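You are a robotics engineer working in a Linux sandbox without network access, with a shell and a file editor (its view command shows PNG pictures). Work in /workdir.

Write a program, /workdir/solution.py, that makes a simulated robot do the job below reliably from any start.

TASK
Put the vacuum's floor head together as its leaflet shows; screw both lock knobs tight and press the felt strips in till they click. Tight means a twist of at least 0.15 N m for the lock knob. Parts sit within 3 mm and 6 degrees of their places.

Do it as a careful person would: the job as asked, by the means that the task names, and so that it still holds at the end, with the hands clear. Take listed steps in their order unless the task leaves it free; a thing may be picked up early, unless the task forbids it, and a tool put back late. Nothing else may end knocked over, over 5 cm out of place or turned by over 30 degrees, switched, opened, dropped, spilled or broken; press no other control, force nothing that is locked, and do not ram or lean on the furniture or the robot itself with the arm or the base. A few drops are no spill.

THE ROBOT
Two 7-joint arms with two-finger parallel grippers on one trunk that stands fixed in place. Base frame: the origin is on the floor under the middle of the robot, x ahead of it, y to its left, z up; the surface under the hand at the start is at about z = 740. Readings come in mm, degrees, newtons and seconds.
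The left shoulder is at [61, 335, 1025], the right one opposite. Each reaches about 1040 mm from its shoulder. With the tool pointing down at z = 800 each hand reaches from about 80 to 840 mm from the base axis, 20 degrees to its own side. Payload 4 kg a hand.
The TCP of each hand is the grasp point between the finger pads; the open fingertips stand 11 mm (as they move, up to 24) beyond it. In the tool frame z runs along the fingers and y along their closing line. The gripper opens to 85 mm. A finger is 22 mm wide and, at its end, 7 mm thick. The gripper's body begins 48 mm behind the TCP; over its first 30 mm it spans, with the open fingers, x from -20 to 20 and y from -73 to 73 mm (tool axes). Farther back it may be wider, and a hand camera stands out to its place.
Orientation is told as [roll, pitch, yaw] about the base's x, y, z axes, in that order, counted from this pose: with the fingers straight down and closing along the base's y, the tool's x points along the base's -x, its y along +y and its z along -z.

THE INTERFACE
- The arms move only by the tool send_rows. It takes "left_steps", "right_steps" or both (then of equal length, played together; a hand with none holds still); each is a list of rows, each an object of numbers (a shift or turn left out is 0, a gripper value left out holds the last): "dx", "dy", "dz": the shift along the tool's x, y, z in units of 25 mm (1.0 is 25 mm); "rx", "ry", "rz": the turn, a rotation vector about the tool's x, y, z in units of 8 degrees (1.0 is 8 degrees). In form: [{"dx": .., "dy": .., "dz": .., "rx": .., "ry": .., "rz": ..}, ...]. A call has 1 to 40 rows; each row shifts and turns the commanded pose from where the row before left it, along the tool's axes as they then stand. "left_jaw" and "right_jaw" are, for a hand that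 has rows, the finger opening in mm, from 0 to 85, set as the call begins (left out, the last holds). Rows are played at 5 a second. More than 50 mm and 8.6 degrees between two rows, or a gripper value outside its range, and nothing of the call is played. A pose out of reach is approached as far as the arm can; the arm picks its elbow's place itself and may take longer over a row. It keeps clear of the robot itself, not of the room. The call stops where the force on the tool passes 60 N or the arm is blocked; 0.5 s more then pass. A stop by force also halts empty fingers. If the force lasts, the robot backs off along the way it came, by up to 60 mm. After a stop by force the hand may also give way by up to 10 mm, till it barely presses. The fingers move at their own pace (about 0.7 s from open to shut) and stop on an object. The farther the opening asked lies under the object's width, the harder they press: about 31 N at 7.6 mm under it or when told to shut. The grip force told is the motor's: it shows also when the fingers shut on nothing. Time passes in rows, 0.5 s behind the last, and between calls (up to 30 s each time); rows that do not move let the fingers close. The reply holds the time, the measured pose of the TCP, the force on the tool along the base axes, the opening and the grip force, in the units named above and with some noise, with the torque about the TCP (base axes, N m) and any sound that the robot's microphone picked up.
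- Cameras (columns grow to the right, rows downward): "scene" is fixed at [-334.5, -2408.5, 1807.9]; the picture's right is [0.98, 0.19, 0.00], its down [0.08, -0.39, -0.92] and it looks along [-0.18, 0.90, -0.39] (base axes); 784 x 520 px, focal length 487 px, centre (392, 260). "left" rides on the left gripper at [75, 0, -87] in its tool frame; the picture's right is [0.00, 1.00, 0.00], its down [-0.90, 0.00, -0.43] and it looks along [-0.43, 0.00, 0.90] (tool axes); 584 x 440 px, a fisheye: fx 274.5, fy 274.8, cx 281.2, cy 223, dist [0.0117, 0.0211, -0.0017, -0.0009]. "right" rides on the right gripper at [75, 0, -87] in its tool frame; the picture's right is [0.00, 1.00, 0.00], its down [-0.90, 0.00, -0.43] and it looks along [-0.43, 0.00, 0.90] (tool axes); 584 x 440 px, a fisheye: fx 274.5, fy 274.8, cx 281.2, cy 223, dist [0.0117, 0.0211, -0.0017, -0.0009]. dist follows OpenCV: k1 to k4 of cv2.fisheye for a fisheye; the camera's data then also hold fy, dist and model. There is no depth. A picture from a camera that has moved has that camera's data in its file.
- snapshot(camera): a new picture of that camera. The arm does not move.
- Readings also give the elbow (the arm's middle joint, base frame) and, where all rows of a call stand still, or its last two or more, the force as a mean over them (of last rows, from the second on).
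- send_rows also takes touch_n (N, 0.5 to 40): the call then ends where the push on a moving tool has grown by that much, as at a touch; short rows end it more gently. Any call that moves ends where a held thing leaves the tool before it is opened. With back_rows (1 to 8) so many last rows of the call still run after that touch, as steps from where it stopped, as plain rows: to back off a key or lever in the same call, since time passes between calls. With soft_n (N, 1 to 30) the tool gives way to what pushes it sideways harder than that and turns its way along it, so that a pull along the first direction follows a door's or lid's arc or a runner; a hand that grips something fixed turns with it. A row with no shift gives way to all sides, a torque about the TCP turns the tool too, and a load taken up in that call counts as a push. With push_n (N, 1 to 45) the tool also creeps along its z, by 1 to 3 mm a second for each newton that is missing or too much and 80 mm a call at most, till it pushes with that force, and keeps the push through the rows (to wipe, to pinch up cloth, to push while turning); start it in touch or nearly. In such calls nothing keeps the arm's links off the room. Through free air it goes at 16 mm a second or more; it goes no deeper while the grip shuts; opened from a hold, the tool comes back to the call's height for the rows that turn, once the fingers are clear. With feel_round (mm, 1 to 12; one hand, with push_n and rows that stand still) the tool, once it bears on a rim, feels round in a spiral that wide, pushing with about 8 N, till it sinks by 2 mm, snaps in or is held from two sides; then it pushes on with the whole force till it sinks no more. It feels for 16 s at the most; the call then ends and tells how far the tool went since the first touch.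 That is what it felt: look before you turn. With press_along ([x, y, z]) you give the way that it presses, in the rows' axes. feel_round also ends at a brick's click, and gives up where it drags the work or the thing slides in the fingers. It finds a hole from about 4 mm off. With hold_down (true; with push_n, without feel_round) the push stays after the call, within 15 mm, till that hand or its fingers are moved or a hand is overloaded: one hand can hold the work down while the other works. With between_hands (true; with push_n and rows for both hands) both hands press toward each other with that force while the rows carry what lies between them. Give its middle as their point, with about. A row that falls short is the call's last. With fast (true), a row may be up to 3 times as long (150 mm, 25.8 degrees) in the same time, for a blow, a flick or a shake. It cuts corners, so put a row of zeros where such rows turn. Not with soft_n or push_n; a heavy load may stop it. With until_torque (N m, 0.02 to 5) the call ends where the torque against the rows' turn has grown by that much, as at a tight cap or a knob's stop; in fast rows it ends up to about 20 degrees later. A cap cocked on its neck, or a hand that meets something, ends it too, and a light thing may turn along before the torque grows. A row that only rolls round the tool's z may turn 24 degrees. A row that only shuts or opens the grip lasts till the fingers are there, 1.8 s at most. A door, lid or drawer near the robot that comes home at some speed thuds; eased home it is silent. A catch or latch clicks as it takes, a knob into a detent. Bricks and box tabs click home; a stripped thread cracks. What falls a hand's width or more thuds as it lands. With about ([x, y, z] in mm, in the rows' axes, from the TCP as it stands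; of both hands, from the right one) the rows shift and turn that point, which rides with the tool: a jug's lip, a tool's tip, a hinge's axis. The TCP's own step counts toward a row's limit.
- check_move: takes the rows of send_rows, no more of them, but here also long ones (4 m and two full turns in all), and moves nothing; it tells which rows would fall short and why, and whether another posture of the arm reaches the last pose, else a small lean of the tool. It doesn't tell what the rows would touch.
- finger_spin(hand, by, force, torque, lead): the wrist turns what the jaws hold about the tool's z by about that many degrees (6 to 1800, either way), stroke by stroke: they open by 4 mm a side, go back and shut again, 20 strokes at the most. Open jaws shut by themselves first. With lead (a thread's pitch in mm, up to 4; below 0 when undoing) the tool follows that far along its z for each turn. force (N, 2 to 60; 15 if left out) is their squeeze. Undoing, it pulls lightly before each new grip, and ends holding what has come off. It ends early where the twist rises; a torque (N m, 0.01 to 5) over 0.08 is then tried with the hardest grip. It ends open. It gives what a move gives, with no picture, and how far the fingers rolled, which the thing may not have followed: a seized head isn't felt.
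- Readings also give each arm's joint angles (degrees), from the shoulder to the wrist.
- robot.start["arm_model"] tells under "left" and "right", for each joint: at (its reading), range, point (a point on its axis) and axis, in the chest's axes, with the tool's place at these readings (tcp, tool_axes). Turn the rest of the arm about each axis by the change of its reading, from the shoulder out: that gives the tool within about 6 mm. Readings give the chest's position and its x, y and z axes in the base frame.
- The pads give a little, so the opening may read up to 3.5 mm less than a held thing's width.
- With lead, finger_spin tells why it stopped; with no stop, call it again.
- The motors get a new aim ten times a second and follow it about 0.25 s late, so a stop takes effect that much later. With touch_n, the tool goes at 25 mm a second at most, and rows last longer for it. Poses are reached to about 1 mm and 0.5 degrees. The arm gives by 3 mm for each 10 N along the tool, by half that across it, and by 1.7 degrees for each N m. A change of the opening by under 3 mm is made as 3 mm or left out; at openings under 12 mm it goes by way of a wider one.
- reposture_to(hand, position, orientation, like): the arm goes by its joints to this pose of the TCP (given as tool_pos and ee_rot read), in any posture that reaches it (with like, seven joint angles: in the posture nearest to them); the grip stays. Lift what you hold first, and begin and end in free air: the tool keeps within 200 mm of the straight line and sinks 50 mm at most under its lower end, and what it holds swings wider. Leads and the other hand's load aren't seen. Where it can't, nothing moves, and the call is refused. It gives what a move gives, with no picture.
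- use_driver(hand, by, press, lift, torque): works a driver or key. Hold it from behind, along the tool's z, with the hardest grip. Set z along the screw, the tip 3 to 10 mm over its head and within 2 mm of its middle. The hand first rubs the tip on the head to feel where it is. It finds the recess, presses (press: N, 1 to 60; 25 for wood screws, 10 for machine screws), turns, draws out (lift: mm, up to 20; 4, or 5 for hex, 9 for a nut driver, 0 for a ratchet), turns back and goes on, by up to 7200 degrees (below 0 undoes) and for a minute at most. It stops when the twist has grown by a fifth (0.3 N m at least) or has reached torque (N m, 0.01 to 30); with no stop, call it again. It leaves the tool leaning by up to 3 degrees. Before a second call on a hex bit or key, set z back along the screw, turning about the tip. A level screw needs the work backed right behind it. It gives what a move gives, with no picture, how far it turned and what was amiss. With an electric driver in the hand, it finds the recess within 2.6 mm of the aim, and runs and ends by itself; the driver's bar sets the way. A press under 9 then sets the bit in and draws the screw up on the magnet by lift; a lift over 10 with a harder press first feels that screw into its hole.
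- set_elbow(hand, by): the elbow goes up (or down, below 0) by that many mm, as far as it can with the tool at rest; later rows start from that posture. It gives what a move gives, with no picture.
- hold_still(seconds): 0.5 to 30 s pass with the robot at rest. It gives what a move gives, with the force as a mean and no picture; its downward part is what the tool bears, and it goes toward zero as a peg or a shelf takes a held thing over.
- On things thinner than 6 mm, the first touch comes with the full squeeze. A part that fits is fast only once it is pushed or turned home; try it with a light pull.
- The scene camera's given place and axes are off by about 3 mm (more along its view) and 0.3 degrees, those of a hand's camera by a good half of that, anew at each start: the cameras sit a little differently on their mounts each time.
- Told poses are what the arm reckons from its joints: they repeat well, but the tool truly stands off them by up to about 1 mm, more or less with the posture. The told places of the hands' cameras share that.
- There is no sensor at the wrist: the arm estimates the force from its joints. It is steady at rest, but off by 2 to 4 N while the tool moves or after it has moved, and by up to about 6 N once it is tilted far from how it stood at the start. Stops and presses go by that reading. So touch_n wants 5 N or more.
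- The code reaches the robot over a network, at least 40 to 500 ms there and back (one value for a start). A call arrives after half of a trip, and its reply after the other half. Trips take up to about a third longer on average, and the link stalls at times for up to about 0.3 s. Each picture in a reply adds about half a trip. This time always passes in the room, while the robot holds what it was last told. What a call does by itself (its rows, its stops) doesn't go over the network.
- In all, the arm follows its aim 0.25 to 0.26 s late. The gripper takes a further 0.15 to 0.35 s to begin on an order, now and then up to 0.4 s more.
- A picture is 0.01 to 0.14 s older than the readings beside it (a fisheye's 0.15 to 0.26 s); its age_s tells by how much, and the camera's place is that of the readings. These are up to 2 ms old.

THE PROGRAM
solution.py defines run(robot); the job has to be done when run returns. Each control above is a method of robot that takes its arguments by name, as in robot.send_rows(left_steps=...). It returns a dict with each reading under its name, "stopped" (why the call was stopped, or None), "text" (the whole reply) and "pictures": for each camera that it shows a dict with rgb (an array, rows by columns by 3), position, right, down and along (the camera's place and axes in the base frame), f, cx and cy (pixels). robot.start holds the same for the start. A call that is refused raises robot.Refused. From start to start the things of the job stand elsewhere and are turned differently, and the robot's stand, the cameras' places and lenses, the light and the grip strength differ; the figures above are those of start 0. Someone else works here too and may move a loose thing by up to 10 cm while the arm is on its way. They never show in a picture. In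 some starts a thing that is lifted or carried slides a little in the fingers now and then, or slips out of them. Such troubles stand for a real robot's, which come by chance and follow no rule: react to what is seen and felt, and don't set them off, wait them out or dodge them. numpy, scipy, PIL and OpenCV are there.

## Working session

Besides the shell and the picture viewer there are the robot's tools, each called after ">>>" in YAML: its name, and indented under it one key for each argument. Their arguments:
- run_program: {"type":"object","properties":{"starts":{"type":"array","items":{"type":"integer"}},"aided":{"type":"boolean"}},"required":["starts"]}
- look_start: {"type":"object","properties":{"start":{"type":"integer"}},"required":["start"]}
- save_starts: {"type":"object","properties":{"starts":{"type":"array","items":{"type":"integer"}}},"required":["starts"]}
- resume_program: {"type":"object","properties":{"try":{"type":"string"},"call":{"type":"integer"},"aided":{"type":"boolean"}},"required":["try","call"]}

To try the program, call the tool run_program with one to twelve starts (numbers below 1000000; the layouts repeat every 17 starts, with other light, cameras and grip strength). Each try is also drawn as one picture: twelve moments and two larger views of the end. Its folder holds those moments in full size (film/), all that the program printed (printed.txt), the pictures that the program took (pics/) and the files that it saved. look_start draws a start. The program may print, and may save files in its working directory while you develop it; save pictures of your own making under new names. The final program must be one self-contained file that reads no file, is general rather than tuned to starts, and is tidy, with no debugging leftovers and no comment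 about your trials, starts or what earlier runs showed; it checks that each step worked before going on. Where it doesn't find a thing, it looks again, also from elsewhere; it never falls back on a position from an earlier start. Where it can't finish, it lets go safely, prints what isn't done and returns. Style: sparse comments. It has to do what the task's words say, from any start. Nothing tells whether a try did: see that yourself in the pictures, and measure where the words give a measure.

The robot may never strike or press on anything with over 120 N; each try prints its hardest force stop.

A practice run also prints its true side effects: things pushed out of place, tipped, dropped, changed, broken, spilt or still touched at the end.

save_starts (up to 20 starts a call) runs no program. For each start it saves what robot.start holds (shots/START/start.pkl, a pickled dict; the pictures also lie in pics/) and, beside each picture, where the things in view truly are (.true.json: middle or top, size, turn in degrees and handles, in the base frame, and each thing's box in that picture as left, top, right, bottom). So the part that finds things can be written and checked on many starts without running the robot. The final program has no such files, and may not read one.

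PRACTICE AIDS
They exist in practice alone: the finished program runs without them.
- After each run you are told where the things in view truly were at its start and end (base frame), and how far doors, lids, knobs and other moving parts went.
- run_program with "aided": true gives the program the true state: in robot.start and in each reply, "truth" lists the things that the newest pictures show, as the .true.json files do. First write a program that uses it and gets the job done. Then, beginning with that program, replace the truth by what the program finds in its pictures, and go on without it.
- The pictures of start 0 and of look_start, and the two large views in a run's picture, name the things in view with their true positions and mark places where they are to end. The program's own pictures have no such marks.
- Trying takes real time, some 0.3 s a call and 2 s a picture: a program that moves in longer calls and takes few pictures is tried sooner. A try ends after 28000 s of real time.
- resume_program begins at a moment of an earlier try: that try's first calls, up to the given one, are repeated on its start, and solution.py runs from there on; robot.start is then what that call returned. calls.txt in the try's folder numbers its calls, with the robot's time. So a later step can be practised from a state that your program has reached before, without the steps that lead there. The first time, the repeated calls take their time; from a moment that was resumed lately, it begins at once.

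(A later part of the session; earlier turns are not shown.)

```bash
cd /workdir; ls; ls dev; wc -l dev/src/*.py
```

```text
dev
pics
runs
shots
solution.py
start0
starts.txt
both.sh
build.py
cam.py
crop.py
ds.py
e1.py
e2.py
e3.py
e4.py
e5.py
e6.py
e7.py
e_log.py
eng0.py
final.py
final_v021.py
fit_parts.py
fit_plate.py
fit_shell.py
hand.pkl
lg.sh
lib0.py
lint.py
log.txt
mkresume.py
mont.py
mounts.pkl
ortho.py
pics.py
restore.py
rp.py
rs.py
samples.pkl
shellfit.pkl
sol.py
sol_v1.py
src
src_v1
src_v2
src_v3
src_v4
sub.py
t1.py
t_bias.py
t_big.py
t_cal.py
t_cal2.py
t_close.py
t_col2.py
t_down.py
t_edge.py
t_felt.py
t_gmm.py
t_hand.py
t_hand0.py
t_hand2.py
t_hand3.py
t_knob.py
t_lab.py
t_lab2.py
t_lost.py
t_mc.py
t_mot.py
t_odds.py
t_plan.py
t_sc.py
t_seat.py
t_shell.py
t_spots.py
t_spots2.py
t_spots3.py
t_state.py
t_survey.py
t_trace.py
t_x.py
   115 dev/src/10_geometry.py
   284 dev/src/20_shapes.py
    43 dev/src/25_colours.py
   238 dev/src/30_view.py
   237 dev/src/40_find.py
   237 dev/src/50_arm.py
   164 dev/src/60_grips.py
   732 dev/src/70_job.py
  2050 total
```

```bash
cd /workdir/dev; cat src/10_geometry.py src/20_shapes.py src/25_colours.py
```

```text
"""Puts the vacuum's floor head together in the order of its leaflet.

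The hand cameras are calibrated on the shell. Each part is then found by its colours and edges, gripped,
measured in the hand together with its seat, let down by touch and checked. Units: mm, degrees, N.
"""
import itertools
import re
from collections import namedtuple
from contextlib import suppress
from functools import cached_property, lru_cache

import cv2
import numpy as np
from scipy.spatial import cKDTree
from scipy.spatial.transform import Rotation

X, Y, Z = np.eye(3)
norm = np.linalg.norm


class Trouble(Exception):
    """A step did not work out."""


class OutOfReach(Trouble):
    """An arm cannot take up a pose."""


class Failure(Exception):
    """The job cannot go on."""


# Poses, as 4 x 4 matrices

def frame(axes=np.eye(3), origin=(0, 0, 0)):
    pose = np.eye(4)
    pose[:3, :3], pose[:3, 3] = axes, origin
    return pose


def shift(x=0, y=0, z=0):
    return frame(origin=(x, y, z))


def twist(v):
    return frame(Rotation.from_rotvec(v[3:], degrees=True).as_matrix(), v[:3])


def untwist(pose):
    return np.r_[pose[:3, 3], Rotation.from_matrix(pose[:3, :3]).as_rotvec(degrees=True)]


def turn(axis, degrees):
    return twist(np.r_[0, 0, 0, np.asarray(axis) * degrees])


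def inv(pose):
    return frame(pose[:3, :3].T, -pose[:3, :3].T @ pose[:3, 3])


def apply(pose, points):
    origin = pose[:3, 3] if pose.ndim == 2 else pose[:, None, :3, 3]
    return np.asarray(points) @ pose[..., :3, :3].swapaxes(-1, -2) + origin


def turned(pose, rotation):
    """The pose turned about its own origin by a rotation given in base axes."""
    return frame(rotation[:3, :3] @ pose[:3, :3], pose[:3, 3])


def unit(v):
    return v / (norm(v, axis=-1, keepdims=True) + 1e-12)


def angle(a, b):
    return np.degrees(np.arccos(np.clip(unit(a) @ unit(b), -1, 1)))


def swing(a, b):
    """The shortest turn from direction a to direction b."""
    return turn(unit(np.cross(a, b)), angle(a, b))


def wrap(degrees):
    return (degrees + 180) % 360 - 180


def heading(v):
    return np.degrees(np.arctan2(v[1], v[0]))


def yaw_of(pose):
    return heading(pose[:3, 0])


def level(pose):
    return frame(turn(Z, yaw_of(pose))[:3, :3], pose[:3, 3])


def in_chunks(function, items, size):
    return np.concatenate([function(items[k:k + size]) for k in range(0, len(items), size)], axis=-1)


DOWN = turn(Y, 180)


def tool_pose(position, yaw, lean=(0, 0, 0)):
    return twist(np.r_[position, lean]) @ turn(Z, yaw) @ DOWN


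def yaw_and_lean(tool):
    lean = swing(-Z, tool[:3, 2])
    return yaw_of(inv(lean) @ tool @ DOWN), untwist(lean)[3:]


# Shapes, made of boxes and rods

def spread_directions(n):
    z, t = 1 - (2 * np.arange(n) + 1) / n, np.arange(n) * np.pi * (3 - 5 ** 0.5)
    return np.c_[np.sqrt(1 - z * z) * np.cos(t), np.sqrt(1 - z * z) * np.sin(t), z]


DIRECTIONS = spread_directions(120)
Solid = namedtuple('Solid', 'lo hi axis colour sharp')


def box(xs, ys, zs, colour=None, sharp=True):
    ends = np.sort(np.array([xs, ys, zs], float))
    return Solid(ends[:, 0], ends[:, 1], -1, colour, sharp)


def rod(axis, middle, radius, ends, colour=None, sharp=True):
    spans = [(c - radius, c + radius) for c in middle]
    spans.insert(axis, ends)
    return box(*spans, colour, sharp)._replace(axis=axis)


def span(middle, half):
    return middle - half, middle + half


def fence(x, y, a, b, wall, zs, colour, sharp=True):
    return [solid for s in (-1, 1) for solid in (
        box(span(x, a + wall), (y + s * b, y + s * (b + wall)), zs, colour, sharp),
        box((x + s * a, x + s * (a + wall)), span(y, b), zs, colour, sharp))]


def forks(x, y, apart, size, slot, zs, colour):
    """Two slotted posts that carry an axle; zs are their foot, the slot's floor and their top."""
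    solids = []
    for ys in (span(y - apart, size[1]), span(y + apart, size[1])):
        solids.append(box(span(x, size[0]), ys, zs[:2], colour))
        solids += [box((x + s * slot, x + s * size[0]), ys, zs[1:], colour) for s in (-1, 1)]
    return solids


class Shape:
    def __init__(self, solids, step=2.0):
        self.solids, self.step = solids, step
        lo, hi = np.array([s.lo for s in solids]), np.array([s.hi for s in solids])
        self.middles, self.halves = (lo + hi) / 2, (hi - lo) / 2
        axes = np.array([s.axis for s in solids])
        self.rods = axes >= 0
        self.across = (np.arange(3) != axes[:, None]) & self.rods[:, None]
        self.lo, self.hi = lo.min(0), hi.max(0)
        self.middle, self.radius = (self.lo + self.hi) / 2, norm(self.hi - self.lo) / 2
        self.large = self.radius > 100
        signs = list(itertools.product((-1, 1), repeat=3))
        self.corners = (self.middles[:, None] + self.halves[:, None] * signs).reshape(-1, 3)
        self.edge_points, self.edge_ways = self._creases()
        self.skin, self.normals, self.areas, self.colours = self._skin()
        self.surface = np.vstack([self.skin, self.edge_points])

    def distance(self, points):
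        if len(points) > 1000:
            return in_chunks(self.distance, points, 1000)
        offset = np.abs(points[:, None] - self.middles)
        q = offset - self.halves
        if self.rods.any():
            radial = norm(offset * self.across, axis=2) - (self.halves * self.across).max(1)
            q = np.where(self.across, radial[..., None], q)
        outer = np.maximum(q, 0) ** 2 * np.where(self.across, 0.5, 1)
        return (np.sqrt(outer.sum(2)) + np.minimum(q.max(2), 0)).min(1)

    def hides(self, eye, points):
        """Which of the points lie behind the shape, seen from the eye."""
        return self.entries(eye, points).min(0) < 0.999

    def entries(self, eye, points):
        """Per solid and point: at what share of the way from the eye the line of sight enters the solid."""
        if len(points) > 1000:
            return in_chunks(lambda some: self.entries(eye, some), points, 1000)
        halves = np.maximum(self.halves - 0.05, 0.01)
        o = (eye - self.middles) / halves
        d = (points - eye)[:, None] / halves
        d = np.where(np.abs(d) < 1e-9, 1e-9, d)
        near, far = ((-np.sign(d) - o) / d).max(2), ((np.sign(d) - o) / d).min(2)
        r = self.rods
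        if r.any():
            dr, origin = d[:, r] * self.across[r], o[r] * self.across[r]
            a, b = (dr * dr).sum(2), (dr * origin).sum(2)
            square = b * b - a * ((origin * origin).sum(1) - 1)
            root = np.sqrt(np.maximum(square, 0))
            near[:, r] = np.maximum(near[:, r], (-b - root) / a)
            far[:, r] = np.where(square > 0, np.minimum(far[:, r], (root - b) / a), -1)
        return np.where((near < far) & (far > 0), near, np.inf).T

    def edges(self, eye):
        """Points and directions of the creases and outlines that the eye sees."""
        points, ways = [self.edge_points], [self.edge_ways]
        for solid, middle, half in zip(self.solids, self.middles, self.halves):
            if solid.axis < 0 or not solid.sharp:
                continue
            along, radius = np.eye(3)[solid.axis], half[solid.axis - 1]
            sight = (eye - middle) * (1 - along)
            cos = radius / max(norm(sight), 1e-6)
            if cos < 0.9:
                line = middle + self._ticks(half[solid.axis])[:, None] * along
                for s in (-1, 1):
                    out = cos * unit(sight) + s * np.sqrt(1 - cos * cos) * np.cross(along, unit(sight))
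                    points.append(line + radius * out)
                    ways.append(np.tile(along, (len(line), 1)))
        points, ways = np.vstack(points), np.vstack(ways)
        seen = ~self.hides(eye, points)
        return points[seen], ways[seen]

    def _pick(self, total):
        return np.random.default_rng(0).permutation(total)[:900 if self.large else 260]

    def _seen(self, points):
        return np.array([~self.hides(self.middle + 2000 * way, points) for way in DIRECTIONS])

    @cached_property
    def skin_sample(self):
        """Some skin points with normal, area and colour, and from which of the DIRECTIONS each one is seen."""
        pick = self._pick(len(self.skin))
        points, normals = self.skin[pick], self.normals[pick]
        seen = self._seen(points + 0.5 * normals) | (DIRECTIONS @ normals.T < 0.15)
        return points, normals, self.areas[pick] * len(self.skin) / len(pick), self.colours[pick], seen

    @cached_property
    def edge_sample(self):
        pick = self._pick(len(self.edge_points))
        length = self.step * len(self.edge_points) / len(pick)
        return self.edge_points[pick], self.edge_ways[pick], length * self._seen(self.edge_points[pick])

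    def _ticks(self, half, step=None):
        n = max(1, round(2 * half / (step or self.step)))
        return ((np.arange(n) + 0.5) / n * 2 - 1) * half

    @staticmethod
    def _ring(axis, radius, step):
        t = np.linspace(0, 2 * np.pi, max(8, int(2 * np.pi * radius / step)), endpoint=False)[:, None]
        return np.cos(t) * np.eye(3)[axis - 2] + np.sin(t) * np.eye(3)[axis - 1]

    def _creases(self):
        points, ways, sides = [np.empty((0, 3))], [np.empty((0, 3))], [np.empty((0, 3))]
        for solid, middle, half in zip(self.solids, self.middles, self.halves):
            if solid.sharp and solid.axis < 0:
                for k, p, q in itertools.product(range(3), (-1, 1), (-1, 1)):
                    a, b, c = np.eye(3)[[k, k - 2, k - 1]]
                    points.append(middle + (p * b + q * c) * half + self._ticks(half[k])[:, None] * a)
                    ways.append(np.tile(a, (len(points[-1]), 1)))
                    sides.append(np.tile(b, (len(points[-1]), 1)))
            elif solid.sharp:
                a, radius = np.eye(3)[solid.axis], half[solid.axis - 1]
                ring = self._ring(solid.axis, radius, self.step)
                for end in (-1, 1):
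                    points.append(middle + end * a * half + radius * ring)
                    ways.append(np.cross(a, ring))
                    sides.append(ring)
        points, ways, sides = np.vstack(points), np.vstack(ways), np.vstack(sides)
        filled = sum(self.distance(points + 0.15 * (p * sides + q * np.cross(ways, sides))) < 0
                     for p in (-1, 1) for q in (-1, 1))
        return points[filled % 2 == 1], ways[filled % 2 == 1]

    def _skin(self):
        step = 1.5 * self.step
        points, normals, areas, colours = [], [], [], []

        def add(p, n, area, colour):
            points.append(p)
            normals.append(np.broadcast_to(n, p.shape))
            areas.extend([area] * len(p))
            colours.extend([colour or ''] * len(p))

        for solid, middle, half in zip(self.solids, self.middles, self.halves):
            for k in range(3) if solid.axis < 0 else [solid.axis]:
                a, b, c = np.eye(3)[[k, k - 2, k - 1]]
                u, v = np.meshgrid(self._ticks(half[k - 2], step), self._ticks(half[k - 1], step))
                face = u.reshape(-1, 1) * b + v.reshape(-1, 1) * c
                area = 4 * half[k - 2] * half[k - 1] / len(face)
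                if solid.axis >= 0:
                    radius = half[k - 1]
                    face = face[norm(face, axis=1) < radius]
                    ring, ticks = self._ring(k, radius, step), self._ticks(half[k], step)
                    for t in ticks:
                        add(middle + t * a + radius * ring, ring,
                            4 * np.pi * radius * half[k] / len(ring) / len(ticks), solid.colour)
                for end in (-1, 1):
                    add(middle + end * a * half + face, end * a, area, solid.colour)
        points, normals = np.vstack(points), np.vstack(normals)
        outer = self.distance(points + 0.2 * normals) > 0
        return points[outer], normals[outer], np.array(areas)[outer], np.array(colours)[outer]


Body = namedtuple('Body', 'shape pose')


def tip_depth(gap):
    """How far the fingertips stand beyond the TCP; they swing forward as they shut."""
    return np.sqrt(57.15 ** 2 - (min(gap, 85) / 2 - 5.35) ** 2) - 32.4


@lru_cache(maxsize=None)
def gripper(gap):
    h, tip = gap / 2, tip_depth(gap)
    solids = [box((-20, 20), (-40, 40), (-78, -50)), box((-40, 40), (-45, 45), (-200, -78)),
              box((40, 100), (-25, 25), (-135, -85))]
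    for s in (-1, 1):
        solids += [box((-11, 11), (s * h, s * (h + 7.2)), (tip - 38, tip)),
                   box((-7.5, 7.5), (s * (h + 7.2), s * (h + 12.8)), (tip - 38, tip - 5.5)),
                   box((-16, 16), (s * (h + 1), s * (h + 20)), (tip - 44, tip - 38)),
                   box((-18, 18), (s * h, s * (h + 32)), (tip - 56, tip - 44)),
                   box((-19.5, 19.5), (s * min(h, 20), s * max(h + 32, h / 2 + 50)), (tip - 75, tip - 56)),
                   box((-19.5, 19.5), (s * 10, s * 73), (-95, tip - 75))]
    return Shape([solid._replace(sharp=False) for solid in solids], step=12)


def shell_shape():
    """Origin under the middle of the box, x toward the neck, z up."""
    c = 'purple'
    solids = fence(0, 0, 61.1, 122.2, 2.85, (0.8, 39.7), c) + [box((-61.1, 61.1), (-122.2, 122.2), (0.8, 4), c)]
    solids += fence(33, 0, 24.5, 19.5, 3, (4, 9), c, False) + fence(25, -62, 13.4, 20.4, 2.5, (4, 21.5), c, False)
    solids += [box((11.6, 38.4), (-82.4, -41.6), (4, 16.5), c, False),
               box((63.95, 117.5), (-21.8, 21.8), (0.8, 39.2), c), box((63.95, 117.5), (-51.8, 51.8), (0.8, 4), c),
               rod(0, (0, 21), 16, (117.5, 146), 'grey', False)]
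    solids += forks(6.6, -94, 5.24, (5.85, 1.8), 2.9, (4, 24.3, 29.7), c)
    for s in (-1, 1):
        solids += fence(-18, s * 110, 11.45, 6.45, 2.3, (4, 15.6), c)
        solids += forks(-50, s * 70, 12.6, (5.8, 2.05), 2.65, (4, 34.6, 39.6), c)
        solids += forks(90, s * 38, 9.85, (6.7, 2.15), 3.5, (4, 31.7, 35.4), c)
        solids += [rod(2, (48, s * 100), 7.1, (4, 40), c), rod(2, (48, s * 100), 3.05, (40, 52.8), 'grey')]
    return Shape(solids, step=4)


def plate_shape():
    c, zs = 'grey', (0, 3)
    solids = [box(xs, ys, zs, c) for xs, ys in (
        ((-1.1, 64), (-125.2, 125.2)), ((-39.25, -35), (-125.2, 125.2)), ((-64, -61.1), (-125.2, 125.2)),
        ((-61.1, -39.25), (-58.65, 58.65)), ((64, 118), (-29.75, 29.75)))]
    solids.append(box((13.2, 20.6), (-13.7, 13.7), (3, 12), c))
    for s in (-1, 1):
        solids += [box(xs, (s * ys[0], s * ys[1]), zs, c) for xs, ys in (
            ((-35, -1.1), (86.7, 125.2)), ((-61.1, -39.25), (81.5, 125.2)), ((64, 118), (46.5, 52.1)),
            ((114.9, 118), (29.75, 46.5)), ((64, 65.3), (29.75, 46.5)))]
        solids += fence(17, s * 58, 6.3, 30.3, 2, (3, 5), c, False) + [rod(2, (48, s * 100), 3, (3, 3.2), 'black')]
    return Shape(solids, step=4)


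SHELL, PLATE = shell_shape(), plate_shape()
CLOSED_SHELL = Shape(SHELL.solids + [s._replace(lo=s.lo + 40 * Z, hi=s.hi + 40 * Z) for s in PLATE.solids], step=4)
THROAT = Shape([box((-23.9, 23.9), (s * 16.2, s * 18.9), (0, 34.8), 'teal') for s in (-1, 1)] + [
    box((-23.9, 23.9), (-16.2, 16.2), (0, 3), 'teal'), box((0, 23.9), (-16.2, 16.2), (32.3, 34.8), 'teal'),
    box((21, 22), (-16.2, 16.2), (3, 32.3), 'teal', False)])
MOTOR = Shape([box((-12.4, 12.4), (-19.6, 16.7), (0.7, 19.3), 'steel'),
               box((-12.6, 12.6), (16.7, 19.6), (0.4, 19.6), 'black'),
               rod(1, (0, 10), 1.2, (-29.2, -19.6), 'steel', False), rod(1, (0, 10), 5.2, (-35.2, -29.2), 'brass')])
BLOCK = Shape([box((-11, 11), (-6, 6), (0, 19.6), 'white')] + [
    box((s * 3.5, s * 11), (-6, 6), (19.6, 34.9), 'white') for s in (-1, 1)], step=1.5)
IDLER = Shape([rod(1, (0, 0), 11.4, (-2.85, 2.85), 'orange'), rod(1, (0, 0), 2, (-7.3, 7.3), 'steel', False)], step=1.2)
ROLLER = Shape([rod(1, (0, 0), 9.7, (-9.85, 9.85), 'yellow'), rod(1, (0, 0), 2, (-14.8, 14.8), 'steel', False)],
               step=1.5)
WHEEL = Shape([rod(1, (0, 0), 23.7, (-6.6, 6.6), 'black'), rod(1, (0, 0), 15.2, (-6.85, 6.85), 'grey'),
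               rod(1, (0, 0), 2.9, (-12.2, 12.2), 'steel', False)])
BRUSH = Shape([rod(1, (0, 0), 13.7, (-70, 82), 'brush', False), rod(1, (0, 0), 13.7, (-84.3, -70), 'brush'),
               rod(1, (0, 0), 13.7, (82, 96.3), 'brush'), rod(1, (0, 0), 2.9, (-117, 117), 'steel'),
               rod(1, (0, 0), 11, (-97.3, -91), 'white'), rod(1, (0, 0), 5.75, (-91, 103.3), 'white')], step=2.5)
BRISTLES = Shape([rod(1, (0, 0), 17.5, (-84.3, 96.3), 'brush')] + BRUSH.solids[3:], step=2.5)
KNOB = Shape([rod(2, (0, 0), 12.55, (0.2, 11.6), 'blue'), rod(2, (0, 0), 3, (0, 11.8), 'black')], step=1.5)
FELT = Shape([box((-5.75, 5.75), (-29.7, 29.7), (6.3, 9.3), 'red'), box((-5.8, 5.8), (-29.8, 29.8), (0, 6.3), 'dark')])


def board_shape():
    """The board with its mat and cradles, in the frame of the shell as it first lies."""
    c = 'wood'
    solids = [box((-160, 175), (-410, 410), (-11, -2), c), box((-71, 126), (-131, 131), (-2, 0), 'mat')]
    solids += forks(118, -278, 108, (8, 4), 3.5, (-2, 19, 25), c) + forks(-117, -330, 5.4, (6, 2), 2.6, (-2, 16, 21), c)
    solids += [box((-40, 90), span(y, 5), (-2, 12), c) for y in (173, 383)] + [box((121, 135), (260, 296), (-2, 12), c)]
    for y in (-195, -260):
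        solids += forks(-117, y, 12.6, (6, 2), 2.6, (-2, 16, 21), c) + forks(-37, y, 10, (7, 2.2), 3.5, (-2, 22, 28), c)
    return Shape(solids, step=8)


BOARD = board_shape()
TABLE = Shape([box((-200, 500), (-600, 600), (-40, -11), 'green', False)], step=200)
LEAFLET = Shape([box((185 + 20 * k, 420), (-280, 280), (-11, 4 + 15 * k), sharp=False) for k in range(10)], step=100)


# Colours as Gaussian mixtures over tints less the board's tint: weight, mean and whitening matrix

COLOURS = {
    'wood': [(0.85, 0.00, -0.01, -0.06, 37.4, 11.8, 22.8, 0.6, -1.8, 3.4),
             (0.12, 0.03, -0.07, -0.45, 30.1, 11.3, 10.4, 0.9, -2.3, 2.1),
             (0.028, 0.08, -0.07, -1.10, 20.8, 1.0, 12.4, -0.1, -0.5, 2.5)],
    'green': [(0.74, -0.42, 0.12, -0.36, 22.0, -4.0, 30.5, -1.1, -1.4, 4.0),
              (0.26, -0.47, 0.10, -0.70, 14.5, -9.4, 19.3, -1.0, -2.1, 2.4)],
    'mat': [(1, -0.20, 0.31, -1.05, 32.1, 4.0, 30.8, -0.6, 0.6, 3.1)],
    'grey': [(0.72, -0.16, 0.29, -0.32, 33.6, 12.6, 24.8, 0.5, -1.0, 3.0),
             (0.28, -0.03, 0.13, -0.71, 20.6, 6.9, 4.9, -0.4, -0.8, 2.7)],
    'purple': [(0.71, 0.28, 1.02, -0.60, 24.4, -13.9, 4.8, -0.4, 1.9, 2.3),
               (0.29, 0.32, 1.08, -1.17, 14.3, -5.7, 4.4, -1.3, 0.8, 2.0)],
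    'teal': [(0.61, -1.01, 0.27, -0.84, 3.1, 1.0, 29.8, -0.7, -0.3, 1.5),
             (0.39, -0.79, 0.14, -0.89, 4.5, 15.5, 13.3, -1.1, -1.4, 2.8)],
    'steel': [(0.5, -0.15, 0.28, -0.11, 38.2, 13.2, 30.5, 0.2, -0.2, 2.5),
              (0.25, -0.18, 0.33, -0.42, 30.0, 11.5, 23.0, 0.0, -0.5, 3.5),
              (0.25, -0.01, 0.02, -0.60, 23.2, 8.0, 7.0, 0.4, -0.8, 3.1)],
    'black': [(0.77, -0.06, 0.21, -1.60, 19.2, 10.7, 8.9, 0.2, -0.4, 2.1),
              (0.23, 0.18, 0.00, -1.42, 7.1, 0.5, 5.6, 0.3, 0.1, 1.7)],
    'brass': [(1, 0.14, -0.92, -0.32, 15.2, 2.4, 2.1, 1.9, -0.7, 2.8)],
    'white': [(0.8, -0.14, 0.24, -0.01, 31.5, 16.0, 20.7, -0.2, -1.8, 2.4),
              (0.2, -0.04, 0.10, -0.65, 22.0, 9.0, 14.0, 0.0, -0.3, 2.3)],
    'orange': [(0.56, 0.47, -0.66, -0.13, 19.7, 5.1, 4.5, 2.5, -1.1, 3.2),
               (0.44, 0.26, -0.27, -0.58, 10.0, 7.9, 4.4, 0.2, -1.0, 2.8)],
    'yellow': [(0.74, 0.04, -1.09, 0.05, 31.6, 2.1, 3.6, 2.1, -1.3, 4.0),
               (0.26, 0.09, -0.55, -0.47, 22.2, 2.1, 2.2, 2.0, -0.5, 3.2)],
    'blue': [(0.83, -0.63, 0.80, -0.02, 11.3, 20.2, 11.0, 0.0, 1.4, 3.9),
             (0.17, -0.27, 0.61, -0.89, 14.3, 10.0, 4.7, 1.3, 0.0, 2.4)],
    'red': [(0.88, 1.00, 0.23, -0.15, 4.7, 4.2, 21.8, 1.4, 0.1, 3.5),
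            (0.12, 0.44, 0.17, -0.94, 4.3, 2.5, 8.2, 0.1, -0.7, 1.6)],
    'brush': [(0.62, -0.11, 0.27, -1.21, 26.9, 1.6, 27.7, 0.3, 0.6, 1.6),
              (0.22, 0.66, 0.23, -0.68, 3.9, 13.2, 21.8, -0.9, 1.0, 2.0),
              (0.16, -0.01, 0.20, -1.70, 9.6, 2.9, 11.1, -0.7, -0.6, 2.9)],
    'dark': [(0.4, -0.11, 0.27, -1.15, 22.0, 1.6, 20.0, 0.3, 0.6, 2.2),
             (0.3, -0.06, 0.21, -1.60, 19.2, 10.7, 8.9, 0.2, -0.4, 2.1),
             (0.3, -0.12, 0.27, -0.50, 22.0, 6.0, 18.0, 0.3, -0.6, 2.5)],
}
BLENDS = {'brush', 'dark'}
ALIKE = [('white', 'steel', 'grey', 'mat', 'dark', 'brush'), ('black', 'mat', 'dark', 'brush'), ('brush', 'red'),
         ('brass', 'yellow'), ('brass', 'orange')]
```

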